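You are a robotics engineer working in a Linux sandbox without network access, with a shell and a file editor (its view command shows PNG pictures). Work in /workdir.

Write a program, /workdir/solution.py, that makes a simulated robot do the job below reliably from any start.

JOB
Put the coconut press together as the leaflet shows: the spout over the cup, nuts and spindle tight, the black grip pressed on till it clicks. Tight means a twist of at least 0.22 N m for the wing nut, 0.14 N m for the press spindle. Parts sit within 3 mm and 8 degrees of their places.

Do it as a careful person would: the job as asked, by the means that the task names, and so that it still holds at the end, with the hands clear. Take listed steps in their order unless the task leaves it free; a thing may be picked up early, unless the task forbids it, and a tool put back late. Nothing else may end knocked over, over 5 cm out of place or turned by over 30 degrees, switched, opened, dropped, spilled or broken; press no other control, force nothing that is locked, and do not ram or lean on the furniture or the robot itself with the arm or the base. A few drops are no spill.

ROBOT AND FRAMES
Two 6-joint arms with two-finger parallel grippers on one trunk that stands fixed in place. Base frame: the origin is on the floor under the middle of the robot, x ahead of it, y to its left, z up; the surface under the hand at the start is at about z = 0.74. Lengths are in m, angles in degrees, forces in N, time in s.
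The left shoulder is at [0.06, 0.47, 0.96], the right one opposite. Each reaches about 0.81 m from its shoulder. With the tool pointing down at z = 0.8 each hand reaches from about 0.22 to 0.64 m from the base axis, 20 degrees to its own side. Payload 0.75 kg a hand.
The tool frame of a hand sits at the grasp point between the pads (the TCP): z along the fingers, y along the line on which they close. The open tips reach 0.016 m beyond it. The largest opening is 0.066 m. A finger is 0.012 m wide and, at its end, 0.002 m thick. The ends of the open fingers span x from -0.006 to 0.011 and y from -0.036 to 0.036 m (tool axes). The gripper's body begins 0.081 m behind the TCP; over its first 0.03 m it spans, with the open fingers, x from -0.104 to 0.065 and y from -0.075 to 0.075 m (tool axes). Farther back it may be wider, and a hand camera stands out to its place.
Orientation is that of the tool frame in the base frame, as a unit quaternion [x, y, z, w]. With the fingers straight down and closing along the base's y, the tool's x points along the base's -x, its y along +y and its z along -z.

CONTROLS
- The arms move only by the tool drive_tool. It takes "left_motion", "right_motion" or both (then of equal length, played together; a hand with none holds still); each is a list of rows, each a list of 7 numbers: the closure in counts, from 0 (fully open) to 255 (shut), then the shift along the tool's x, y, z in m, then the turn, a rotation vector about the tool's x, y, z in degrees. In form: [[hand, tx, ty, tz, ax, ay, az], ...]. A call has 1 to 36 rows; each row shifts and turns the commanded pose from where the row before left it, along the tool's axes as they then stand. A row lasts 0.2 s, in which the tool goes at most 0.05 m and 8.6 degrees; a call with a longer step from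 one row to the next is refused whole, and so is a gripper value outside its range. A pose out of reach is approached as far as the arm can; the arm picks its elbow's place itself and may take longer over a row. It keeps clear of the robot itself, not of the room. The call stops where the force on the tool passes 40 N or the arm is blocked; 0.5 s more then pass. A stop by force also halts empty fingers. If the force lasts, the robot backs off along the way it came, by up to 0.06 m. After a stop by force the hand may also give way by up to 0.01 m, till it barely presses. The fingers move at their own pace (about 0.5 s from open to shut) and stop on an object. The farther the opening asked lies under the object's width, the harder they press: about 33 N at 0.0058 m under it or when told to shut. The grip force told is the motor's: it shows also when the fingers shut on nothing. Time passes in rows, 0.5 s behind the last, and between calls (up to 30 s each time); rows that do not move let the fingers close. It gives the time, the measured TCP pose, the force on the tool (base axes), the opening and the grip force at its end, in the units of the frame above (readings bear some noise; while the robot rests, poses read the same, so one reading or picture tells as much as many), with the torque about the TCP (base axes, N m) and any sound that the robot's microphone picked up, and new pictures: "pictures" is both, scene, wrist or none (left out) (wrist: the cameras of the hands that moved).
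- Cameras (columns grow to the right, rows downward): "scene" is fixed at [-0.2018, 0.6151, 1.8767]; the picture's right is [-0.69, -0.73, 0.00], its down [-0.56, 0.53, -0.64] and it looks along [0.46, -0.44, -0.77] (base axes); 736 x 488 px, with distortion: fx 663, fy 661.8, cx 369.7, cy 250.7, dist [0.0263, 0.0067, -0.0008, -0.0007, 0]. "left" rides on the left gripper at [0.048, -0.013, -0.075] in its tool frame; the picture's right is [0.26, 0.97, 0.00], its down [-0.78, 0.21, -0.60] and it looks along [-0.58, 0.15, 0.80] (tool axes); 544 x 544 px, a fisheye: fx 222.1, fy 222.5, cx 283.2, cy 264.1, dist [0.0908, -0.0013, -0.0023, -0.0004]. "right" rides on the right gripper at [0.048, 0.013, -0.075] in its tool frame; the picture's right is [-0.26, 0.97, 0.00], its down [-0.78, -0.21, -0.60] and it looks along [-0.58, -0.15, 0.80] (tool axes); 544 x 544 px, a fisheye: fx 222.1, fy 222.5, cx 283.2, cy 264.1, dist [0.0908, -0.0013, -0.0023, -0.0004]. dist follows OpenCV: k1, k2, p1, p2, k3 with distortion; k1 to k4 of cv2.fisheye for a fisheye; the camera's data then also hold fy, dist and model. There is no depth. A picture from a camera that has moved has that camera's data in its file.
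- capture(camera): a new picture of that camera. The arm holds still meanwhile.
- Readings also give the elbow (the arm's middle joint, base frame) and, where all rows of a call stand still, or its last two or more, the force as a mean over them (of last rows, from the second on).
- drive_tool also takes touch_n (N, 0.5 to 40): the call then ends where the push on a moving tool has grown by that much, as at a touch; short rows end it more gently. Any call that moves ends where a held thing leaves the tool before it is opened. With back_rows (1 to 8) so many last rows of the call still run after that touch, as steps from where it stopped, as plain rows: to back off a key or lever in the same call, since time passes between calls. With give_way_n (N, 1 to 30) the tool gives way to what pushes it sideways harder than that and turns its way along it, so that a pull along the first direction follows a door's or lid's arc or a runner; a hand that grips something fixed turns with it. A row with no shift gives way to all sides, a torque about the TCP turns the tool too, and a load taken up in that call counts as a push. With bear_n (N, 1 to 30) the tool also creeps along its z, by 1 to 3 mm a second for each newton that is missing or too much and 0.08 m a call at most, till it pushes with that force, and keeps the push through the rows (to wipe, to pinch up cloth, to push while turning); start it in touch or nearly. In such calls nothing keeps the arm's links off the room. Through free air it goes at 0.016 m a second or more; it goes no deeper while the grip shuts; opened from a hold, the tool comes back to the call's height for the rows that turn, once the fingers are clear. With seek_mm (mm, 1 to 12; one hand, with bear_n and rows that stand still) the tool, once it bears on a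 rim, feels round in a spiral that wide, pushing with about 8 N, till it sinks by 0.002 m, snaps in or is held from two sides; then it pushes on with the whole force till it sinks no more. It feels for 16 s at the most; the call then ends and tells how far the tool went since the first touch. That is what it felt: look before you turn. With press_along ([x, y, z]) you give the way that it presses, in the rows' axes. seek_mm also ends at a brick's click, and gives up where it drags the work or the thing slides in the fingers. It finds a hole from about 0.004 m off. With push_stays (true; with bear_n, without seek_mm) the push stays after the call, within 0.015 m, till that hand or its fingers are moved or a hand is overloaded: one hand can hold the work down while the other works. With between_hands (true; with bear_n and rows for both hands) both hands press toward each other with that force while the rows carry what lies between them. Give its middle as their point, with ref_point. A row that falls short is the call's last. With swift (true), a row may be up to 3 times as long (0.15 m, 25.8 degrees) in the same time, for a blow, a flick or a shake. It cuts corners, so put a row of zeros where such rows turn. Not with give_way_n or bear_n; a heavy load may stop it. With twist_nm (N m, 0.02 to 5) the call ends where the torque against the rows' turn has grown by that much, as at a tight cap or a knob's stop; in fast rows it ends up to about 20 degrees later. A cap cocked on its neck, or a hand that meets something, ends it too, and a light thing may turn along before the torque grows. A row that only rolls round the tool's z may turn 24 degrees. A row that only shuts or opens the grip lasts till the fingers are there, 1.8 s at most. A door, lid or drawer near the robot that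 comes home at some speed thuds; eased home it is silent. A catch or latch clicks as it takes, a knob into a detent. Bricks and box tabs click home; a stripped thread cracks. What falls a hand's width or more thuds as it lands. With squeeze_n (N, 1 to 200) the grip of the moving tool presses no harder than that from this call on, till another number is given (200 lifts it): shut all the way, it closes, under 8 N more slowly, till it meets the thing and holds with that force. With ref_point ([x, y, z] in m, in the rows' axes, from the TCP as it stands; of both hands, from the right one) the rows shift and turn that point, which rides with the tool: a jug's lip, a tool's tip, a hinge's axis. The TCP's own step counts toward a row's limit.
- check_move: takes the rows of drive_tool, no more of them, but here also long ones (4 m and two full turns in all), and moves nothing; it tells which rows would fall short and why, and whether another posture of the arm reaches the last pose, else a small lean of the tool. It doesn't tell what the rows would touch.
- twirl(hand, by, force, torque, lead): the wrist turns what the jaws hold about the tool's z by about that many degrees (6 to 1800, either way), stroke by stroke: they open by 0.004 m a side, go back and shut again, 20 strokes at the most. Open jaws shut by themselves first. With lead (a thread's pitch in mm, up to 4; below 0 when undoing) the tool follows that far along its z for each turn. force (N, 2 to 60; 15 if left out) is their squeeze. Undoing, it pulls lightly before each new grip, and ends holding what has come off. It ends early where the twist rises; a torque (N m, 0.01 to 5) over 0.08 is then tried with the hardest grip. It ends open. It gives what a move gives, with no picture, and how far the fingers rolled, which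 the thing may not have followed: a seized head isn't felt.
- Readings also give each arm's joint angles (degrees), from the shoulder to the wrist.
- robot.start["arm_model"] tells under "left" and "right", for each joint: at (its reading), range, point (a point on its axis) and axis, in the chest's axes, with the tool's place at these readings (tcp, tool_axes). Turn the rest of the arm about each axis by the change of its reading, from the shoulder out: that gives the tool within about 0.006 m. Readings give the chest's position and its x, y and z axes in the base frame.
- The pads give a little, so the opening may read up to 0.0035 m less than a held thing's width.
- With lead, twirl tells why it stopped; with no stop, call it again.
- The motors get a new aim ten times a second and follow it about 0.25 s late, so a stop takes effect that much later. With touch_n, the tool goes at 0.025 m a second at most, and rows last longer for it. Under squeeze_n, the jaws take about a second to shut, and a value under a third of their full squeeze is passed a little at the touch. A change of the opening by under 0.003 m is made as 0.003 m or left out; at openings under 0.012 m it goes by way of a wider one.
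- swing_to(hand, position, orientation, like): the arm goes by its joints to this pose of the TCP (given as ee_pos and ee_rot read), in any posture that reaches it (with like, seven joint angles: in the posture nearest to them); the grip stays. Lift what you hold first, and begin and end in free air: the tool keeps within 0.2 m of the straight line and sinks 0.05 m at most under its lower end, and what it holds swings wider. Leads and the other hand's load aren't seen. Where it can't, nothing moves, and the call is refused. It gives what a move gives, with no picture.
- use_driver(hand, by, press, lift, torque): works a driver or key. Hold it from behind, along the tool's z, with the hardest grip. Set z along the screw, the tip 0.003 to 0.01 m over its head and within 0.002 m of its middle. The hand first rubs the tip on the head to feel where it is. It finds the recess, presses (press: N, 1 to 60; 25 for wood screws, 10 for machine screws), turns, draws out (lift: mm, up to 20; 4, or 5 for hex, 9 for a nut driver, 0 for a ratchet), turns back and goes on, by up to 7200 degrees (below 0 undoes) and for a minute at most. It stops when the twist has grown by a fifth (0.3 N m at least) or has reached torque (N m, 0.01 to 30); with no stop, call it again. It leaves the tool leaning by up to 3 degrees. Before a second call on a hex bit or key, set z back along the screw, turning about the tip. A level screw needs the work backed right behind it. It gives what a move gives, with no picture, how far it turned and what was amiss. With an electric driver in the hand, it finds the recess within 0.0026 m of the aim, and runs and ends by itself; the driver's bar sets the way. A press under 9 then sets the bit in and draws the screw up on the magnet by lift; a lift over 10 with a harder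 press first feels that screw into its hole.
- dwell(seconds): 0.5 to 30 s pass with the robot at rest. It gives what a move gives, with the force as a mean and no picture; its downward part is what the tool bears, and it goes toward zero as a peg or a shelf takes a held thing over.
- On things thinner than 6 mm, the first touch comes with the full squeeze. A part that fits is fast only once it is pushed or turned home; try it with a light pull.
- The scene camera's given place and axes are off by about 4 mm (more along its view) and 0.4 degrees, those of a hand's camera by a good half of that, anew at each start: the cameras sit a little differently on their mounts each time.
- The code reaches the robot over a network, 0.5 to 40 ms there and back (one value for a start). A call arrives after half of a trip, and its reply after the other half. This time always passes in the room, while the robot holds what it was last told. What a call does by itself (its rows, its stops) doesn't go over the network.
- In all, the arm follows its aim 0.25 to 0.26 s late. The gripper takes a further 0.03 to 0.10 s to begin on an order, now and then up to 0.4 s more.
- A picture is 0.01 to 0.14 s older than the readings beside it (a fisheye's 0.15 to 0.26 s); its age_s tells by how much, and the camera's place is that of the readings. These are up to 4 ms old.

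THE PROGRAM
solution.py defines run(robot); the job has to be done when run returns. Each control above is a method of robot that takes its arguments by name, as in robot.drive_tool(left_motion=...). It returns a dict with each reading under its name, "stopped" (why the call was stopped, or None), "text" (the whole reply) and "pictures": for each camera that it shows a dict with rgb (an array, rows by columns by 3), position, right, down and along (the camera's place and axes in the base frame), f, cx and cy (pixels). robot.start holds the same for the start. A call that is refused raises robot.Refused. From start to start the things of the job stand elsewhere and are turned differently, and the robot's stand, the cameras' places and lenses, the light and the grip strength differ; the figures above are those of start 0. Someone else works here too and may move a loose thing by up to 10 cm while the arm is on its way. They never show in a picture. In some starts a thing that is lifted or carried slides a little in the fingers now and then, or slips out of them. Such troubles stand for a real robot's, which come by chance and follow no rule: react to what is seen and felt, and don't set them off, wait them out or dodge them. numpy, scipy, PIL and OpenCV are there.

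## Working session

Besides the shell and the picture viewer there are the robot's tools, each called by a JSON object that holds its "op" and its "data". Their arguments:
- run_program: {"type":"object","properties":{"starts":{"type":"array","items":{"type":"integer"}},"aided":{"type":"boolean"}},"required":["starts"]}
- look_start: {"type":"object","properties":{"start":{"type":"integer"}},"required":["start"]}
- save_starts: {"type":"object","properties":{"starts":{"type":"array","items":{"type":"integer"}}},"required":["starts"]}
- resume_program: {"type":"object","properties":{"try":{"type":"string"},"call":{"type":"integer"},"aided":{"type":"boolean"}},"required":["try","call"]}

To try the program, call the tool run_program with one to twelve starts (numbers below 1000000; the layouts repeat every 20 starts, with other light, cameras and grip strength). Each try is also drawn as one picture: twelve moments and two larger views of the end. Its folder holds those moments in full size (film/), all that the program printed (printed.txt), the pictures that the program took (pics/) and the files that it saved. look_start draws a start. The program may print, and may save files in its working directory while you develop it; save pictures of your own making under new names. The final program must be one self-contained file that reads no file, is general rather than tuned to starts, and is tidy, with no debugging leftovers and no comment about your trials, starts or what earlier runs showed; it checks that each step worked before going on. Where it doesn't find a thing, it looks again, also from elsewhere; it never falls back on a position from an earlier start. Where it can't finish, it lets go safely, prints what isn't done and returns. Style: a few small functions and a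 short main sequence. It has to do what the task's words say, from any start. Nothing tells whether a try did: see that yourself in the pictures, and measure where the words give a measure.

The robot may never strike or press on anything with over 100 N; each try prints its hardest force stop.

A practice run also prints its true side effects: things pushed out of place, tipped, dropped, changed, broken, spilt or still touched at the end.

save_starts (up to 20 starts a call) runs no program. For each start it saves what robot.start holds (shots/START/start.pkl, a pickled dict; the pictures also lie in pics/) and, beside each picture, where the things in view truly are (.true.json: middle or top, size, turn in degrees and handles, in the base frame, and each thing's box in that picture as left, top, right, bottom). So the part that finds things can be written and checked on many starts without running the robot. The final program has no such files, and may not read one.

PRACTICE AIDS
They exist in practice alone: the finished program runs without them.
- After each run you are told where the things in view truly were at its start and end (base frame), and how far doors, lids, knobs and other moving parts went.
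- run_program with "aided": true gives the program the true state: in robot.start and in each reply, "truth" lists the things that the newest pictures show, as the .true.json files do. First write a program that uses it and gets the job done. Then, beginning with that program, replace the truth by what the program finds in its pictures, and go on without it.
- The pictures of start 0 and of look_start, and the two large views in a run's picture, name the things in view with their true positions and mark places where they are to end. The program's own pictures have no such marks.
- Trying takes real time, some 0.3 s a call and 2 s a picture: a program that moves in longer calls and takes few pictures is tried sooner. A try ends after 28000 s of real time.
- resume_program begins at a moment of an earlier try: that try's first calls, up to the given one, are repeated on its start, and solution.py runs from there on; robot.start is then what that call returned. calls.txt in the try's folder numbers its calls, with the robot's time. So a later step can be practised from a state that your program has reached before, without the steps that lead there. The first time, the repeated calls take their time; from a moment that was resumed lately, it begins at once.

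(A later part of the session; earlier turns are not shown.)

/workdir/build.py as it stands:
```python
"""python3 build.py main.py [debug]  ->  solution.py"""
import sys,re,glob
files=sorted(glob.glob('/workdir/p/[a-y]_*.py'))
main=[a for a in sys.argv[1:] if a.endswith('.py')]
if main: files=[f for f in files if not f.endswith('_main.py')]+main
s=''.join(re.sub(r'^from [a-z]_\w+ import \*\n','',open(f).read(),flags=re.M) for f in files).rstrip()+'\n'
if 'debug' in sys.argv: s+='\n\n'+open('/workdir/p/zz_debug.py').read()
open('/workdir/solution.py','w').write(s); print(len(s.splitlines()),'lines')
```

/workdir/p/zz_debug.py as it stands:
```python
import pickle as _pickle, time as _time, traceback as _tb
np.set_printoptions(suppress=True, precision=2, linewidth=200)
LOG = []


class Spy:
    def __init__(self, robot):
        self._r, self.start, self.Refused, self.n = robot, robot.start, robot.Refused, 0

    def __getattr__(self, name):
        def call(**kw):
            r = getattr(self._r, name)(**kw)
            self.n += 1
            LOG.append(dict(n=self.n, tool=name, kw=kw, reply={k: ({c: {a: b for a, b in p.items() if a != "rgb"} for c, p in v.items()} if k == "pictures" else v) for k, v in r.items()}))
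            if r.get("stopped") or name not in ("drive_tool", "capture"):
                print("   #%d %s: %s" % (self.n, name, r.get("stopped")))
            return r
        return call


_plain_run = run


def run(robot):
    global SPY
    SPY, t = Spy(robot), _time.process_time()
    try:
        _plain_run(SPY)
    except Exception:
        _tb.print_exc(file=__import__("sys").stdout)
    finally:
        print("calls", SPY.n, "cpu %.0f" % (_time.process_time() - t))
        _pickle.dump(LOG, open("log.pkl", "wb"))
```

```bash
cd /workdir && ls && ls p runs tmp | head -100 && wc -l p/*.py dev.py build.py
```

```text
build.py
dev.py
p
pics
runs
shots
solution.py
src
start0
tmp
p:
a_geometry.py
b_vision.py
c_shapes.py
d_world.py
x1.py
x2.py
zz_debug.py

runs:
002_start0
003_start0
004_start0
005_start0
006_start1
006_start2
006_start3
006_start5
006_start8
006_start9

tmp:
a.png
b.png
o0
o1
parts.pkl
s1.py
s2.py
sc0.png
sc12.png
sc16.png
sc4.png
sc8.png
t1.py
t2.py
t3.py
t4.py
true2.pkl
true3.pkl
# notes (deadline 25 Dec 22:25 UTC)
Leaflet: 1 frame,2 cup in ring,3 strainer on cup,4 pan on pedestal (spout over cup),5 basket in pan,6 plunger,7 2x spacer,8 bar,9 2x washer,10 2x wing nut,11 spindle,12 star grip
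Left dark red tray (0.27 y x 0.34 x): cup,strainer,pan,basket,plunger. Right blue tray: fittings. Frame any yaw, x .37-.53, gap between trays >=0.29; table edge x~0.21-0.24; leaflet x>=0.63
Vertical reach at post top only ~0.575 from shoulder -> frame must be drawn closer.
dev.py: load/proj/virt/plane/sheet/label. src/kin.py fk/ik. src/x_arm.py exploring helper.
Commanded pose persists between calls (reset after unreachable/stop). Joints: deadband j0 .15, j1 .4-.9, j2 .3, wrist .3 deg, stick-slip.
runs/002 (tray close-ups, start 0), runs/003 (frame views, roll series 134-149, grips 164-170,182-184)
src/vis.py: View, Shape (edges+occluders), Fit (edge fit). src/models.py: finger_outline (mount calibration; tip x -1.1..8.8, z 16.4, inner face slopes 5.7deg), finger_bulk. dev.bundle() refines shape params. dev.pairs(run) maps pics->log entries; dev.mount_of.
Frame (own axes, x along .2): plate h 8, pedestal r28 top z71 at y=+30, posts x=+-75.7 y=30 (foot r11.6 z14, lower r7 to z134, upper r4 to 204), ring y=-54 r 26..28 z~14. Reading error smooth (joint offsets ~2deg wrist), repeatable .4mm.
  109 p/a_geometry.py
  284 p/b_vision.py
  134 p/c_shapes.py
  243 p/d_world.py
   56 p/x1.py
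   19 p/x2.py
   33 p/zz_debug.py
  188 dev.py
    8 build.py
 1074 total
```

```bash
cd /workdir && cat p/a_geometry.py p/b_vision.py
```

```text
"""Assembles the coconut press with two arms, guided by the hand cameras.

Every thing is a small edge model that is fitted to the pictures. One Kalman filter holds the things' poses
together with the errors of the arms' readings, so that each picture also calibrates the arm that took it.
"""
import cv2
import numpy as np
from scipy.linalg import block_diag
from scipy.ndimage import maximum_filter
from scipy.signal import fftconvolve
from scipy.spatial import ConvexHull
from scipy.spatial.transform import Rotation

X, Y, Z = np.eye(3)
MM, DEG = 0.001, np.pi / 180
TABLE = 0.74
inv, norm = np.linalg.inv, np.linalg.norm


class Trouble(Exception):
    """A step has not worked."""


# ---------------------------------------------------------------- poses

def turn(vector):
    return cv2.Rodrigues(np.asarray(vector, float))[0]


def pose(place=(0, 0, 0), axes=None):
    T = np.eye(4)
    T[:3, 3] = place
    if axes is not None:
        T[:3, :3] = axes
    return T


def flat(x=0.0, y=0.0, z=0.0, yaw=0.0):
    return pose((x, y, z), turn(Z * yaw))


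def raised(T, height):
    return pose(Z * height) @ T


def apply(T, points):
    return np.asarray(points, float) @ T[:3, :3].T + T[:3, 3]


def nudge(T, d):
    """T shifted and turned by the six numbers d, in its own axes."""
    return T @ pose(d[:3], turn(d[3:]))


def between(A, B):
    """The six numbers by which A has to be nudged to give B."""
    D = inv(A) @ B
    return np.r_[D[:3, 3], Rotation.from_matrix(D[:3, :3]).as_rotvec()]


def yaw_of(T):
    return np.arctan2(T[1, 0] - T[0, 1], T[0, 0] + T[1, 1])


def tilt_of(T):
    return np.arccos(min(1.0, abs(T[2, 2])))


def wrapped(angle, period=2 * np.pi):
    return (angle + period / 2) % period - period / 2


def unit(v):
    return v / (norm(v, axis=-1, keepdims=True) + 1e-12)


def spread(mm, deg):
    return np.r_[np.ones(3) * mm * MM, np.ones(3) * deg * DEG]


def pointing(place, yaw=0.0, lean=0.0):
    """A tool pose: fingers down, the camera facing along yaw, the tips leaning that way by lean."""
    return pose(place, turn(Z * yaw) @ turn(Y * (np.pi - lean)))


# ---------------------------------------------------------------- the arms' links

UPPER, FORE, HAND, BEND = 0.30594, 0.3, 0.1997, np.arctan2(0.06, 0.3)
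LOWEST, HIGHEST = np.radians([[-170, -100, 24, -170, 8, -170], [170, 66, 174, 170, 122, 170]])


def tool_at(shoulder, q):
    base = turn(Z * q[0])
    forearm = base @ turn(Y * (q[1] + q[2]))
    axes = forearm @ turn(Z * q[3]) @ turn(Y * q[4]) @ turn(Z * q[5])
    return pose(shoulder + base @ turn(Y * (q[1] + BEND))[:, 2] * UPPER + forearm[:, 2] * FORE + axes[:, 2] * HAND, axes)


def joints_for(shoulder, T):
    """The joint angles for a tool pose; the elbow comes out straight where the pose is too far."""
    wrist = T[:3, 3] - T[:3, 2] * HAND - shoulder
    bend = np.arccos(min(1.0, (wrist @ wrist - UPPER ** 2 - FORE ** 2) / (2 * UPPER * FORE)))
    waist = np.arctan2(wrist[1], wrist[0])
    upper = np.arctan2(norm(wrist[:2]), wrist[2]) - np.arctan2(FORE * np.sin(bend), UPPER + FORE * np.cos(bend))
    M = (turn(Z * waist) @ turn(Y * (upper + bend))).T @ T[:3, :3]
    return np.array([waist, upper - BEND, bend + BEND, np.arctan2(M[1, 2], M[0, 2]),
                     np.arccos(np.clip(M[2, 2], -1, 1)), np.arctan2(M[2, 1], -M[2, 0])])


from a_geometry import *
# ---------------------------------------------------------------- pictures and edge models

class View:
    """One fisheye picture: its lens, its place as read, and its colour gradients."""

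    def __init__(self, pic):
        self.pic = pic
        u, _, vt = np.linalg.svd(np.array([pic["right"], pic["down"], pic["along"]]).T)
        self.read = pose(pic["position"], u @ vt)
        rgb = pic["rgb"].astype(np.float32)
        lum = rgb.mean(2)
        grey = (np.ptp(rgb, axis=2) < 0.3 * lum) & (lum > 70) & (rgb.max(2) < 245)
        white = np.median(rgb[grey] / lum[grey, None], 0) if grey.sum() > 500 else np.ones(3)
        self.rgb = rgb = (rgb / white).astype(np.float32)
        layers = np.dstack([rgb.mean(2), rgb[..., 0] - rgb[..., 1], rgb[..., 2] - rgb[..., 1]])
        self.layers = cv2.GaussianBlur(layers, (0, 0), 0.6)

    def pixels(self, Q):
        """Where points given in the camera's axes show."""
        pic, k = self.pic, self.pic["dist"]
        r = np.hypot(Q[..., 0], Q[..., 1]) + 1e-12
        a = np.arctan2(r, Q[..., 2])
        s = a * np.polyval([k[3], k[2], k[1], k[0], 1], a * a) / r
        return np.stack([pic["f"] * Q[..., 0] * s + pic["cx"], pic["fy"] * Q[..., 1] * s + pic["cy"]], -1)

    def inside(self, uv, margin=4):
        h, w = self.rgb.shape[:2]
        u, v = uv[..., 0], uv[..., 1]
        return ((np.hypot(u - self.pic["cx"], v - self.pic["cy"]) < 272 - margin)
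                & (u > margin) & (v > margin) & (u < w - margin) & (v < min(h, 440) - margin))

    def at(self, image, uv):
        shape = uv.shape[:-1]
        flat_uv = uv.reshape(-1, 2).astype(np.float32)
        count = len(flat_uv)
        grid = np.resize(flat_uv, (count // 1000 + 1, 1000, 2))
        out = cv2.remap(image, grid, None, cv2.INTER_CUBIC, borderMode=cv2.BORDER_REPLICATE)
        return out.reshape((-1,) + image.shape[2:])[:count].reshape(shape + image.shape[2:])


# An edge's kind says what is greater on its inner side than on its outer side.
LIGHT, DARK, RED, UNRED, BLUE, UNBLUE, ANY = range(7)


class Shape:
    """A rigid thing as edges to look for and solids that hide what lies behind them."""

    def __init__(self, step=0.003):
        self.step, self.fixed, self.walls, self.tubes, self.bands, self.hulls, self.creases = step, [], [], [], [], [], []

    def line(self, a, b, kind, weight=1.0, facing=None):
        """A straight edge; seen from above, its inner side is on the left of the way from a to b."""
        a, b = np.array(a, float), np.array(b, float)
        n = max(2, int(norm(b - a) / self.step))
        P = a + np.outer((np.arange(n) + 0.5) / n, b - a)
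        self._add(P, np.tile(unit(b - a), (n, 1)), kind, weight, facing)
        return self

    def circle(self, r, z, kind, weight=1.0, at=(0, 0), facing=None):
        n = max(16, int(2 * np.pi * r / self.step))
        a = (np.arange(n) + 0.5) * 2 * np.pi / n
        out = np.c_[np.cos(a), np.sin(a), 0 * a]
        self._add(out * r + [at[0], at[1], z], np.cross(Z, out), kind, weight, facing)
        return self

    def _add(self, P, T, kind, weight, facing):
        self.fixed.append((P, T, kind, weight, facing))

    def wall(self, r0, z0, r1, z1, kind, weight=1.0, at=(0, 0)):
        """The two outlines of an upright round wall."""
        self.walls.append((np.array([at[0], at[1], 0.0]), r0, z0, r1, z1, kind, weight))
        return self

    def lathe(self, profile, at=(0, 0)):
        self.bands += [(at[0], at[1], *a, *b) for a, b in zip(profile, profile[1:])]
        return self

    def box(self, low, high):
        return self.hull([(x, y, z) for x in (low[0], high[0]) for y in (low[1], high[1]) for z in (low[2], high[2])])

    def hull(self, corners, kind=None, pairs=()):
        """A convex solid; the edges between the given pairs of corners count where they are its outline."""
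        corners = np.array(corners, float)
        self.hulls.append(ConvexHull(corners).equations)
        for i, j in pairs:
            n = max(2, int(norm(corners[j] - corners[i]) / self.step))
            P = corners[i] + np.outer((np.arange(n) + 0.5) / n, corners[j] - corners[i])
            self.creases.append((P, corners, kind))
        return self

    def edges(self, eye):
        """Points, tangents, kinds and weights of the edges, for a camera at eye."""
        out = []
        for P, T, kind, weight, facing in self.fixed:
            keep = np.ones(len(P), bool)
            if facing is not None:
                keep = np.sum(unit(eye - P) * np.cross(T, Z), 1) * facing > (0.05 if facing > 0 else -0.05)
            out.append((P[keep], T[keep], kind, weight))
        for P, corners, kind in self.creases:
            way = unit(P[-1] - P[0])
            side = (corners - P[0]) @ unit(np.cross(way, eye - P[0]))
            if side.max() < 1e-4 or side.min() > -1e-4:
                out.append((P, np.tile(way * -np.sign(side.sum()), (len(P), 1)), kind, 1))
        for P, T, r, kind, weight in self.tubes:
            out.append((P + r * unit(np.cross(T, eye - P)), T, kind, weight))
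        for c, r0, z0, r1, z1, kind, weight in self.walls:
            e, slope = eye - c, (r1 - r0) / (z1 - z0)
            cos = (r0 + slope * (e[2] - z0)) / (np.hypot(e[0], e[1]) + 1e-9)
            if abs(cos) > 0.8:
                continue
            n = max(2, int((z1 - z0) / self.step))
            for side in (1, -1):
                a = np.arctan2(e[1], e[0]) + side * np.arccos(cos)
                way = np.array([np.cos(a), np.sin(a), 0])
                low, high = c + way * r0 + Z * z0, c + way * r1 + Z * z1
                P = low + np.outer((np.arange(n) + 0.5) / n, high - low)
                out.append((P, np.tile(side * unit(high - low), (n, 1)), kind, weight))
        return (np.vstack([o[0] for o in out]), np.vstack([o[1] for o in out]),
                np.concatenate([np.full(len(o[0]), o[2]) for o in out]),
                np.concatenate([np.full(len(o[0]), float(o[3])) for o in out]))

    def hides(self, eye, P, slack=0.002):
        """Which of the points P are hidden from eye by this thing."""
        D = P - eye
        last = 1 - slack / norm(D, axis=1)
        hidden = np.zeros(len(P), bool)
        with np.errstate(divide="ignore", invalid="ignore"):
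            for faces in self.hulls:
                rate = D @ faces[:, :3].T
                t = -(faces[:, :3] @ eye + faces[:, 3] + 5e-5) / rate
                enter, leave = np.where(rate < 0, t, -np.inf).max(1), np.where(rate >= 0, t, np.inf).min(1)
                hidden |= (enter < leave) & (enter < last) & (leave > 0)
            for x, y, r0, z0, r1, z1 in self.bands:
                e = eye - [x, y, 0]
                if z0 == z1:
                    t = (z0 - e[2]) / D[:, 2]
                    r = np.hypot(e[0] + t * D[:, 0], e[1] + t * D[:, 1])
                    hidden |= (t > 0) & (t < last) & (r >= min(r0, r1)) & (r < max(r0, r1) - 1e-5)
                    continue
                slope = (r1 - r0) / (z1 - z0)
                r = r0 - 2e-5 + slope * (e[2] - z0)
                a = D[:, 0] ** 2 + D[:, 1] ** 2 - (slope * D[:, 2]) ** 2
                b = D[:, :2] @ e[:2] - r * slope * D[:, 2]
                root = np.sqrt(b * b - a * (e[:2] @ e[:2] - r * r))
                for t in ((-b - root) / a, (-b + root) / a):
                    z = e[2] + t * D[:, 2]
                    hidden |= (t > 0) & (t < last) & (z > min(z0, z1)) & (z < max(z0, z1))
        return hidden


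def visible_edges(view, shape, T, others=()):
    """The edges of a thing at T (camera's axes) that show beside the other things, and what share of it they are."""
    eye = inv(T)[:3, 3]
    P, tangent, kind, weight = shape.edges(eye)
    Q, facing = apply(T, P), ~shape.hides(eye, P)
    keep = facing & view.inside(view.pixels(Q))
    for other, place in others:
        back = inv(place)
        keep &= ~other.hides(back[:3, 3], apply(back, Q))
    return P[keep], tangent[keep], kind[keep], weight[keep], keep.sum() / max(1, facing.sum())


def edge_lines(view, T, P, tangent):
    """Pixels, outward normals and lengths in pixels for each metre of edge points."""
    uv = view.pixels(apply(T, P))
    way = (view.pixels(apply(T, P + 1e-5 * tangent)) - uv) / 1e-5
    length = norm(way, axis=-1)
    return uv, np.stack([-way[..., 1], way[..., 0]], -1) / length[..., None], length


def contrast(view, uv, normal, kind):
    """How strongly the picture shows an edge of this kind at uv, relative to the light there."""
    a, b = view.at(view.layers, uv - 0.6 * normal), view.at(view.layers, uv + 0.6 * normal)
    d = a - b
    choices = [d[..., 0], -d[..., 0], d[..., 1], -d[..., 1], d[..., 2], -d[..., 2],
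               np.sqrt(d[..., 0] ** 2 + 0.3 * d[..., 1] ** 2 + 0.3 * d[..., 2] ** 2)]
    return np.choose(np.broadcast_to(kind, d.shape[:-1]), choices), (a[..., 0] + b[..., 0]) / 2


def edge_candidates(view, uv, normal, kind, reach):
    """For each edge point the offsets along its normal at which the picture has such an edge, and their worth."""
    offsets = np.arange(-reach - 1, reach + 1.01, 0.5)
    along = np.c_[normal[:, 1], -normal[:, 0]]
    grid = uv[:, None, None] + offsets[:, None, None] * normal[:, None, None] + np.array([-1, 0, 1])[:, None] * along[:, None, None]
    c, lum = contrast(view, grid, normal[:, None, None], kind[:, None, None])
    c, lum = c.mean(2), lum.mean(2)
    left, mid, right = c[:, :-2], c[:, 1:-1], c[:, 2:]
    peak = (mid > left) & (mid >= right) & (mid > 1.5)
    strength = np.where(peak, mid / (lum[:, 1:-1] + 40), 0)
    place = offsets[1:-1] + 0.25 * (left - right) / np.minimum(left - 2 * mid + right, -1e-6)
    best = np.argsort(-strength, 1)[:, :max(2, int(reach / 2.5))]
    strength = np.take_along_axis(strength, best, 1)
    return np.where(strength > 0, np.take_along_axis(place, best, 1), 1e3), strength ** 2 / (strength ** 2 + 0.05 ** 2)


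class Fit:
    """The pose of a thing in the camera's axes, fitted to its edges near a guess."""

    def __init__(self, view, shape, guess, cov, others=(), riders=(), start=None):
        root = np.linalg.cholesky(cov)
        self.T, self.cov, self.score, self.shown = guess if start is None else start, cov, 0.0, 0.0
        for stage in range(0 if start is None else 1, 3):
            blockers = list(others) + [(s, self.T @ place) for s, place in riders]
            P, tangent, kind, weight, shown = visible_edges(view, shape, self.T, blockers)
            if len(P) < 8:
                return
            uv, normal, length = edge_lines(view, self.T, P, tangent)
            weight = weight * np.minimum(1, length * shape.step / 3)
            J = np.stack([np.sum((view.pixels(apply(nudge(self.T, d), P)) - uv) * normal, 1) / 1e-5
                          for d in 1e-5 * np.eye(6)], 1)
            A = J @ root
            now = np.linalg.solve(root, between(guess, self.T))
            wide = np.clip(2.5 * np.percentile(norm(A, axis=1), 80), 3, 45)
            span = wide if stage == 0 else min(wide, 7 - 2 * stage)
            offset, worth = edge_candidates(view, uv, normal, kind, np.ceil(span))
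            starts = self._starts(A, offset, worth, weight) if stage == 0 else np.zeros((1, 6))
            widths = [w for w in (8, 5, 3, 2, 1.5, 1, 0.8, 0.7, 0.7) if w <= max(1, span / 3)]
            step, match, hold = self._settle(A, offset, worth, weight, now, starts, widths)
            self.T = nudge(self.T, root @ step)
        self.score, self.shown = np.sum(weight * match) / weight.sum(), shown
        self.cov = root @ inv(np.eye(6) + A.T @ (hold[:, None] * A)) @ root.T

    def merit(self):
        """The score, lowered where only a part of the thing shows."""
        return self.score - 0.5 * (1 - self.shown) ** 2

    @staticmethod
    def _starts(A, offset, worth, weight):
        """The most promising of many poses spread as widely as the guess is unsure."""
        tries = np.random.default_rng(0).normal(size=(3000, 6))
        tries[0] = 0
        some = slice(None, None, len(A) // 150 + 1)
        width = np.clip(0.3 * np.median(norm(A, axis=1)), 0.8, 4)
        miss = (offset[some] - (tries @ A[some].T)[..., None]).astype(np.float32)
        score = (worth[some] * np.exp(-0.5 * (miss / width) ** 2)).max(2) @ weight[some]
        return tries[np.argsort(-score)[:24]]

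    @staticmethod
    def _settle(A, offset, worth, weight, now, steps, widths):
        trust = weight * min(1.0, 60 / weight.sum()) / 0.5 ** 2
        for width in widths:
            miss = offset - (steps @ A.T)[..., None]
            pull = worth / (1 + (miss / (1.5 * width)) ** 2) ** 2
            pick = pull.argmax(2)[..., None]
            match = np.take_along_axis(pull, pick, 2)[..., 0]
            aim = np.take_along_axis(np.broadcast_to(offset, miss.shape), pick, 2)[..., 0]
            hold = match * trust / max(1, width) ** 2
            H = np.einsum("kn,ni,nj->kij", hold, A, A, optimize=True) + np.eye(6)
            steps = np.linalg.solve(H, ((hold * aim) @ A - now)[..., None])[..., 0]
        best = np.argmax(match @ trust * 0.25 - 0.5 * np.sum((now + steps) ** 2, 1))
        return steps[best], match[best], hold[best]


def likely_places(view, camera, shape, foot, region, yaws, cell):
    """Scores and poses, the best first, at which the picture shows the upper edges of a shape standing at foot."""
    P, tangent, kind, weight = shape.edges(Z)
    shown = ~shape.hides(Z, P) & (abs(tangent[:, 2]) < 0.5)
    P, kind, weight = P[shown], kind[shown], weight[shown] / weight[shown].sum()
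    spots, inward, levels = P @ [1, 1j, 0] / cell, tangent[shown] @ [1j, -1, 0], np.round(P[:, 2] / (3 * cell))
    rim = int(abs(spots).max()) + 2
    xs, ys = (np.arange(low - rim * cell, high + rim * cell, cell) for low, high in region)
    grid = np.stack(np.meshgrid(xs, ys, [foot], indexing="ij"), -1)[:, :, 0]
    score = np.zeros((len(yaws), len(xs) - 2 * rim, len(ys) - 2 * rim))
    for level, sort in set(zip(levels, kind)):
        here = (levels == level) & (kind == sort)
        uv = view.pixels(apply(inv(camera), grid + Z * P[here, 2].mean()))
        image = cv2.GaussianBlur(view.at(view.layers, uv), (0, 0), 0.7)
        dx, dy = np.gradient(image, axis=(0, 1))
        slope = (dx + 1j * dy) / (image[..., :1] + 40) * view.inside(uv)[..., None]
        if sort == ANY:
            power, field = 2, (slope ** 2).sum(2) / ((abs(slope) ** 2).sum(2) + 0.03 ** 2)
        else:
            power, field = 1, (-1) ** sort * slope[..., sort // 2] / np.hypot(abs(slope[..., sort // 2]), 0.03)
        for layer, spin in zip(score, np.exp(1j * np.array(yaws))):
            at, kernel = np.round(spots[here] * spin), np.zeros((2 * rim + 1,) * 2, complex)
            index = rim - at.real.astype(int), rim - at.imag.astype(int)
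            np.add.at(kernel, index, weight[here] * np.conj(inward[here] * spin) ** power)
            layer += fftconvolve(field, kernel, "valid").real
    peaks = np.argwhere(score == maximum_filter(score, (5, 7, 7), mode=("wrap", "nearest", "nearest")))
    peaks = peaks[np.argsort(-score[tuple(peaks.T)])]
    return [(score[k, i, j], flat(xs[i + rim], ys[j + rim], foot, yaws[k])) for k, i, j in peaks[:20]]
```

```bash
cd /workdir && cat p/c_shapes.py p/d_world.py
```

```text
from b_vision import *
# ---------------------------------------------------------------- the things' shapes

def finger_outline(gap):
    shape = Shape(1.2 * MM)
    corners = MM * np.array([(8.8, 0.12, 16.4), (-1.1, 0.12, 16.4), (8.8, 1.76, 16.4), (-1.1, 1.76, 16.4),
                             (13.5, 3.2, -8.8), (13.9, 12.45, -8.8), (-24.2, 6.44, -48), (-24.2, 12, -48)])
    for side in (1, -1):
        shape.hull((corners + Y * gap / 2) * [1, side, 1], DARK, [(0, 1), (0, 2), (0, 4), (2, 5), (1, 6)])
    return shape


def finger_bulk(gap):
    shape = Shape()
    blade = [(9.7, -0.7, 17), (-2, -0.7, 17), (9.7, 2.6, 17), (-2, 2.6, 17),
             (20, 5, -34), (20, 25, -34), (-26, 5.6, -50), (-26, 14, -50)]
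    knuckle = [(x, y, z) for y in (5.5, 25) for x, z in ((19, -33), (25, -44), (26, -56), (-24, -50), (-24, -75), (24, -75))]
    for side in (1, -1):
        for part in (blade, knuckle):
            shape.hull((np.array(part) * MM + Y * gap / 2) * [1, side, 1])
    return shape


def frame_shape():
    shape = Shape(0.003)
    corners = np.array([[-1, -1], [1, -1], [1, 1], [-1, 1], [-1, -1]]) * [0.0997, 0.0897]
    for a, b in zip(corners, corners[1:]):
        shape.line([*a, 0.008], [*b, 0.008], RED)
    shape.circle(0.028, 0.0705, LIGHT, at=(0, 0.03)).lathe([(0, 0.0705), (0.028, 0.0705), (0.029, 0)], (0, 0.03))
    shape.step = 0.0015
    for x in (-0.0753, 0.0753):
        at = (x, 0.03)
        shape.circle(0.0116, 0.013, UNRED, at=at).circle(0.007, 0.1335, LIGHT, at=at).circle(0.00315, 0.204, LIGHT, at=at)
        shape.wall(0.007, 0.013, 0.007, 0.1335, ANY, 0.5, at).wall(0.004, 0.1335, 0.004, 0.202, ANY, 0.5, at)
        shape.lathe([(0, 0.204), (0.00315, 0.204), (0.004, 0.202), (0.004, 0.1335), (0.007, 0.1335), (0.007, 0)], at)
    shape.circle(0.026, 0.0145, DARK, at=(0, -0.054), facing=-1).circle(0.028, 0.0145, LIGHT, at=(0, -0.054), facing=1)
    shape.step = 0.003
    return shape


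def tray_shape(kind):
    shape, points, tangents = Shape(0.005), [], []
    arc = (np.arange(7) + 0.5) / 7 * np.pi / 2
    for quarter in range(4):
        u, v = (0.114, 0.149) if quarter % 2 == 0 else (0.149, 0.114)
        t, axes = np.arange(0.0025 - v, v, 0.005), turn(Z * quarter * np.pi / 2)
        points += [np.c_[u + 0.018 + 0 * t, t, 0.014 + 0 * t] @ axes.T,
                   np.c_[u + 0.018 * np.cos(arc), v + 0.018 * np.sin(arc), 0.014 + 0 * arc] @ axes.T]
        tangents += [np.tile(Y, (len(t), 1)) @ axes.T, np.c_[-np.sin(arc), np.cos(arc), 0 * arc] @ axes.T]
    shape.tubes.append((np.vstack(points), np.vstack(tangents), 0.003, kind, 1))
    return shape


def vessel(outer, inner, height, floor, step):
    shape = Shape(step).circle(outer, height, LIGHT).circle(inner, height, DARK).circle(inner, floor, ANY, 0.5)
    shape.wall(outer, 0, outer, height, ANY, 0.7).circle(outer, 0.0005, ANY, 0.7)
    return shape.lathe([(outer, 0), (outer, height), (inner, height), (inner, floor), (0, floor)])


def strainer_shape():
    shape = Shape(0.002).circle(0.0266, 0.024, LIGHT).circle(0.0243, 0.024, DARK)
    shape.circle(0.0194, 0.0156, DARK).circle(0.0194, 0.003, LIGHT, 0.5)
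    return shape.lathe(MM * np.array([(21, 0), (21, 15), (26.6, 24), (24.3, 24), (19.4, 15.6), (19.4, 3), (0, 3)]))


def pan_shape():
    shape = Shape(0.003).circle(0.052, 0.028, LIGHT).circle(0.0497, 0.028, DARK)
    shape.circle(0.0383, 0.0127, ANY, 0.5).circle(0.0515, 0.0103, ANY, 0.5)
    spout = np.linspace((0, -0.053, 0.0146), (0, -0.075, 0.0118), 12)
    shape.tubes += [(spout, np.tile(-Y * side, (12, 1)), 0.0035, ANY, 1.5) for side in (1, -1)]
    shape.line((-0.0025, -0.0766, 0.0138), (0.0025, -0.0766, 0.0138), ANY)
    return shape.lathe(MM * np.array([(0, 10.3), (51.5, 10.3), (52, 28), (49.7, 28), (49.5, 12.3), (0, 12.3)]))


def plunger_shape():
    shape = Shape(0.002).circle(0.032, 0.006, LIGHT).circle(0.0085, 0.038, ANY).circle(0.0085, 0.006, ANY)
    shape.wall(0.0085, 0.006, 0.0085, 0.038, ANY)
    return shape.lathe(MM * np.array([(32, 0), (32, 6), (8.5, 6), (8.5, 38), (0, 38)]))


def spacer_shape():
    shape = Shape(0.0015).circle(0.0093, 0.04, ANY).circle(0.0046, 0.0394, DARK).circle(0.0093, 0, DARK)
    shape.wall(0.0093, 0, 0.0093, 0.04, DARK)
    return shape.lathe(MM * np.array([(9.3, 0), (9.3, 40), (6, 40), (4.6, 39.4)]))


def bar_shape():
    shape = Shape(0.003)
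    corners = np.array([[-1, -1], [1, -1], [1, 1], [-1, 1], [-1, -1]]) * [0.094, 0.015]
    for a, b in zip(corners, corners[1:]):
        shape.line([*a, 0.014], [*b, 0.014], ANY)
    shape.step = 0.0015
    for x, radius in ((-0.075, 0.00465), (0, 0.0065), (0.075, 0.00465)):
        shape.circle(radius, 0.014, DARK, at=(x, 0))
    shape.step = 0.003
    return shape.box((-0.094, -0.015, 0), (0.094, 0.015, 0.014))


def washer_shape():
    shape = Shape(0.0015).circle(0.0125, 0.004, UNBLUE, facing=-1).circle(0.0125, 0, UNBLUE, facing=1)
    shape.circle(0.0044, 0.004, BLUE, facing=-1)
    return shape.lathe([(0.0125, 0), (0.0125, 0.004), (0.0044, 0.004)])


def nut_shape():
    shape = Shape(0.001).circle(0.0083, 0.0117, LIGHT).circle(0.0044, 0.0117, DARK)
    for side in (1, -1):
        crest = [(6.2, -1.7, 11.7), (10.5, -1.7, 21.7), (19.4, -1.7, 22), (19.4, 1.7, 22), (10.5, 1.7, 21.7), (6.2, 1.7, 11.7)]
        keel = [(8, 1.7, 2), (8, -1.7, 2), (19.4, 1.7, 14), (19.4, -1.7, 14)]
        corners = MM * np.array(crest + keel) * [side, side, 1]
        for a, b in zip(corners[:5], corners[1:6]):
            shape.line(a, b, ANY)
        shape.hull(corners)
    return shape.lathe([(0.009, 0), (0.0083, 0.0117), (0.0044, 0.0117)])


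def spindle_shape():
    shape = Shape(0.0015).circle(0.0146, 0.047, UNBLUE, facing=-1).circle(0.0146, 0.028, UNBLUE, facing=1)
    shape.circle(0.0034, 0.06, ANY).circle(0.0048, 0.0493, ANY).circle(0.0132, 0.0493, ANY, 0.5, facing=1)
    shape.wall(0.0146, 0.028, 0.0146, 0.047, UNBLUE).wall(0.0048, 0.0493, 0.0048, 0.058, ANY)
    return shape.lathe(MM * np.array([(14.6, 28), (14.6, 47), (13.2, 49.3), (4.8, 49.3), (4.8, 58.5), (3.4, 60), (0, 60)]))


def star_shape():
    def outline(a, z):
        radius = 0.0246 - 0.0019 * np.cos(6 * a)
        return np.c_[radius * np.cos(a), radius * np.sin(a), z + 0 * a]

    shape, a = Shape(0.002), (np.arange(78) + 0.5) / 78 * 2 * np.pi
    for z, facing in ((0.0265, -1), (0.0158, 1)):
        shape.fixed.append((outline(a, z), unit(outline(a + 1e-4, z) - outline(a, z)), DARK, 1, facing))
    return shape.lathe(MM * np.array([(10, 0), (10, 16), (20, 16), (20, 26.5), (0, 26.5)]))


from c_shapes import *
# ---------------------------------------------------------------- what is known

class Belief:
    """One Kalman filter over all corrections: the errors of the arms' readings and of the things' poses."""

    def __init__(self):
        self.x, self.P = np.zeros(0), np.zeros((0, 0))

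    def add(self, sigma):
        self.x, self.P = np.r_[self.x, 0 * sigma], block_diag(self.P, np.diag(sigma ** 2))
        return np.arange(len(self.x) - len(sigma), len(self.x))

    def fade(self, slots, keep, sigma):
        """Forgets all but the share keep of what is known about these numbers."""
        self.x[slots] *= keep
        self.P[slots] *= keep
        self.P[:, slots] *= keep
        self.P[slots, slots] += (1 - keep ** 2) * sigma ** 2

    def predict(self, function, slots):
        """The pose that the function gives, how it changes with each correction, and its covariance."""
        T, slope = function(), np.zeros((6, len(self.x)))
        for i in slots:
            self.x[i] += 1e-6
            slope[:, i] = between(T, function()) / 1e-6
            self.x[i] -= 1e-6
        return T, slope, slope @ self.P @ slope.T + np.diag(spread(0.15, 0.05) ** 2)

    def learn(self, slope, before, change, after):
        """Takes in that a predicted pose has turned out changed, its covariance shrinking from before to after."""
        gain = self.P @ slope.T @ inv(before)
        self.x += gain @ change
        self.P -= gain @ (before - after) @ gain.T
        self.P = (self.P + self.P.T) / 2


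class Thing:
    """Something that stands on the table, or rides on another thing or on a hand."""

    def __init__(self, belief, name, shape):
        self.belief, self.name, self.shape = belief, name, shape
        self.own, self.parent, self.rest = belief.add(np.zeros(6)), None, None

    def put(self, parent, rest, sigma):
        self.parent, self.rest = parent, rest
        self.belief.fade(self.own, 0.0, sigma)

    def local(self):
        return nudge(self.rest, self.belief.x[self.own])

    def pose(self):
        return self.parent.pose() @ self.local() if self.parent else self.local()

    def slots(self):
        return set(self.own) | (self.parent.slots() if self.parent else set())


def standing(mm, deg):
    """How unsure the pose of a thing is that stands level at a known height."""
    return np.array([mm * MM, mm * MM, 0.3 * MM, 0.05 * DEG, 0.05 * DEG, deg * DEG])


# ---------------------------------------------------------------- an arm

OPEN = 0.0659
PLAY = np.radians([0.15, 0.75, 0.3, 0.25, 0.35, 0.2])
LOCAL_ERROR = spread(0.7, 0.25)


class Arm:
    """Moves the true tool to poses, making up for the errors of the readings and for the joints' friction."""

    def __init__(self, robot, side, belief):
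        self.robot, self.side, self.belief = robot, side, belief
        self.shoulder = np.add(robot.start["chest position"], robot.start["arm_model"][side]["point"][1])
        self.joint_slots = belief.add(np.radians([2, 2, 2, 2, 2, 2, 1, 1, 1]))
        self.stand_slots, self.local_slots = belief.add(spread(2, 0.3)), belief.add(LOCAL_ERROR)
        self.closure, self.q = 0, None
        self.take_in(robot.start)
        self.aim, self.lag = self.q.copy(), np.zeros(6)
        self.camera = Thing(belief, side + " camera", None)
        self.camera.put(self, inv(self.read) @ View(robot.start["pictures"][side]).read, spread(2.5, 0.25))

    def take_in(self, reply):
        self.reply, self.gap = reply, reply[self.side + "_finger_gap"]
        self.read = pose(reply[self.side + "_ee_pos"], Rotation.from_quat(reply[self.side + "_ee_rot"]).as_matrix())
        self.q = joints_for(self.shoulder, self.read)

    def slots(self):
        return {*self.joint_slots, *self.stand_slots, *self.local_slots}

    def joint_errors(self, q):
        """Each joint's offset, and the sag of the three that bear weight."""
        e = self.belief.x[self.joint_slots]
        hand = np.sin(q[1] + q[2] + q[4])
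        fore = np.sin(q[1] + q[2]) + 0.5 * hand
        return e[:6] + [0, e[6] * (np.sin(q[1] + BEND) + 0.6 * fore), e[7] * fore, 0, e[8] * hand, 0]

    def stand(self):
        return nudge(pose(self.shoulder), self.belief.x[self.stand_slots])

    def pose(self):
        return nudge(self.stand() @ tool_at(0, self.q + self.joint_errors(self.q)), self.belief.x[self.local_slots])

    def reading_for(self, T):
        true = joints_for(0, inv(self.stand()) @ T @ inv(nudge(np.eye(4), self.belief.x[self.local_slots])))
        return true - self.joint_errors(true - self.joint_errors(true))

    def reaches(self, T, bent=0.0):
        q = self.reading_for(T)
        return bool(np.all(q > LOWEST) and np.all(q < HIGHEST) and q[2] > bent)

    def call(self, tool, **arguments):
        self.take_in(getattr(self.robot, tool)(**arguments))
        if self.reply["stopped"] or tool != "drive_tool":
            self.aim, self.lag = self.q.copy(), np.zeros(6)
        return self.reply["stopped"]

    def drive(self, steps, pictures="none", **options):
        rows = [[self.closure, *map(float, step)] for step in steps]
        return self.call("drive_tool", **{self.side + "_motion": rows}, pictures=pictures, **options)

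    def follow(self, path, **options):
        """Plays a path of joint angles; where a joint turns back, its command first crosses the friction's play."""
        steps, last = [], self.q
        for q in path:
            lag = np.clip(self.lag + (q - last) / (0.02 * DEG), -1, 1)
            aim = self.aim + q - last + (lag - self.lag) * PLAY
            steps.append(between(tool_at(0, self.aim), tool_at(0, aim)) / np.r_[1, 1, 1, DEG, DEG, DEG])
            self.aim, self.lag, last = aim, lag, q
        for first in range(0, len(steps), 34):
            stopped = self.drive(steps[first:first + 34] + [np.zeros(6)], **options)
            if stopped:
                return stopped
        self.lag = np.clip(self.lag + (last - self.q) / PLAY, -1, 1)

    def line_to(self, goal, pace):
        """Joint angles along a straight line to goal, eased at both ends, in rows of at most pace."""
        end = self.reading_for(goal)
        A, B = tool_at(self.shoulder, self.q), tool_at(self.shoulder, end)
        turning = max(abs(end - self.q)[5], norm(between(A, B)[3:])) + 0.3 * abs(end - self.q)[3]
        count = int(1.6 * max(norm(B[:3, 3] - A[:3, 3]) / pace, turning / (min(6.5, 400 * pace) * DEG))) + 2
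        path = []
        for share in (1 - np.cos(np.pi * np.arange(1, count + 1) / count)) / 2:
            q = self.q + share * (end - self.q)
            straight = pose(A[:3, 3] + share * (B[:3, 3] - A[:3, 3]), tool_at(0, q)[:3, :3])
            path.append(q + wrapped(joints_for(self.shoulder, straight) - q))
        return path

    def glide(self, goal, pace=0.035, **options):
        """One straight move; tells why it was stopped, if it was."""
        way = between(self.pose(), goal)
        self.belief.fade(self.local_slots, np.exp(-norm(way[:3]) / 0.4 - norm(way[3:]) / 3), LOCAL_ERROR)
        if not self.reaches(goal):
            raise Trouble(f"the {self.side} hand cannot reach {goal[:3, 3].round(3)}")
        return self.follow(self.line_to(goal, pace), **options)

    def move(self, goal, pace=0.035):
        stopped = self.glide(goal, pace)
        if stopped:
            raise Trouble(f"the {self.side} hand was stopped: {stopped}")

    def settle(self, goal, across=0.001, along=0.002, tip=0.0, passes=6):
        """Corrects what friction has left, till the point tip beyond the TCP is that near its goal."""
        point = np.array([0, 0, tip])
        for _ in range(passes):
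            miss, step = apply(goal, point) - apply(self.pose(), point), self.reading_for(goal) - self.q
            if norm(miss[:2]) < across and abs(miss[2]) < along and abs(step[3:]).max() < 1.0 * DEG:
                return True
            step[3:] *= abs(step[3:]) > 0.7 * DEG
            here = apply(tool_at(0, self.q), point)
            slope = np.array([apply(tool_at(0, self.q + d), point) - here for d in 1e-6 * np.eye(6)]).T / 1e-6
            miss -= slope[:, 3:] @ step[3:]
            step[:3] = np.linalg.solve(slope[:, :3], miss)
            level = np.linalg.solve(slope[:2, [0, 2]], miss[:2])
            if abs(miss[2] - slope[2, [0, 2]] @ level) < 0.7 * along:
                step[:3] = level[0], 0, level[1]
            self.follow([self.q + share * step for share in (0.5, 0.85, 1)])
        return False

    def open_to(self, gap):
        self.closure = int(np.clip(255 * (1 - gap / OPEN), 0, 255))
        self.drive([np.zeros(6)])

    def shut(self, force=200):
        self.closure = 255
        self.drive([np.zeros(6)] * 3, squeeze_n=force)


# ---------------------------------------------------------------- looking

class Look:
    """A new picture of a hand's camera, and the fitting of things to it."""

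    def __init__(self, arm, things):
        arm.drive([np.zeros(6)], pictures="wrist")
        self.arm, self.camera, self.things, self.belief = arm, arm.camera, things, arm.belief
        self.view = View(arm.reply["pictures"][arm.side])

    def expect(self, thing):
        return self.belief.predict(lambda: inv(self.camera.pose()) @ thing.pose(), self.camera.slots() | thing.slots())

    def in_the_way(self, thing):
        """The fingers and the other things as the camera has them, and what rides on the thing itself."""
        eye = inv(self.camera.pose())
        known = [other for other in self.things if other is not thing and other.rest is not None]
        others = [(other.shape, eye @ other.pose()) for other in known if other.parent is not thing]
        return ([(finger_bulk(self.arm.gap), inv(self.camera.local()))] + others,
                [(other.shape, other.local()) for other in known if other.parent is thing])

    def find_fingers(self):
        guess, slope, cov = self.expect(self.arm)
        fit = Fit(self.view, finger_outline(self.arm.gap), guess, cov)
        if fit.score > 0.4:
            self.belief.learn(slope, cov, between(guess, fit.T), fit.cov)

    def sees(self, thing, least=0.45, start=None):
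        """Whether the thing shows where it is thought to be; if so, the belief learns from it."""
        guess, slope, cov = self.expect(thing)
        self.fit = Fit(self.view, thing.shape, guess, cov, *self.in_the_way(thing), start)
        if self.fit.score >= least:
            self.belief.learn(slope, cov, between(guess, self.fit.T), self.fit.cov)
        return self.fit.score >= least

    def search(self, thing, foot, region, yaws, cell, tries=5):
        """Fits of the thing at its likeliest places in a region, the best first."""
        fits, eye, hiding = [], inv(self.camera.pose()), self.in_the_way(thing)
        for _, place in likely_places(self.view, inv(eye), thing.shape, foot, region, yaws, cell)[:tries]:
            cov = self.belief.predict(lambda: inv(self.camera.pose()) @ place, self.camera.slots())[2]
            cov[[0, 1, 5]] = cov[:, [0, 1, 5]] = 0
            fits.append(Fit(self.view, thing.shape, eye @ place, cov + np.diag(standing(1500 * cell, 4) ** 2), *hiding))
            fits[-1].place = flat(*(inv(eye) @ fits[-1].T)[:2, 3], foot, yaw_of(inv(eye) @ fits[-1].T))
        return sorted(fits, key=Fit.merit, reverse=True)

    def adopt(self, thing, fit):
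        """Takes in a fit that may lie far from where the thing was thought to be."""
        guess, slope, cov = self.expect(thing)
        fit = Fit(self.view, thing.shape, guess, cov, *self.in_the_way(thing), fit.T)
        self.belief.learn(slope, cov, between(guess, fit.T), cov)
        return self.sees(thing, start=fit.T)
```

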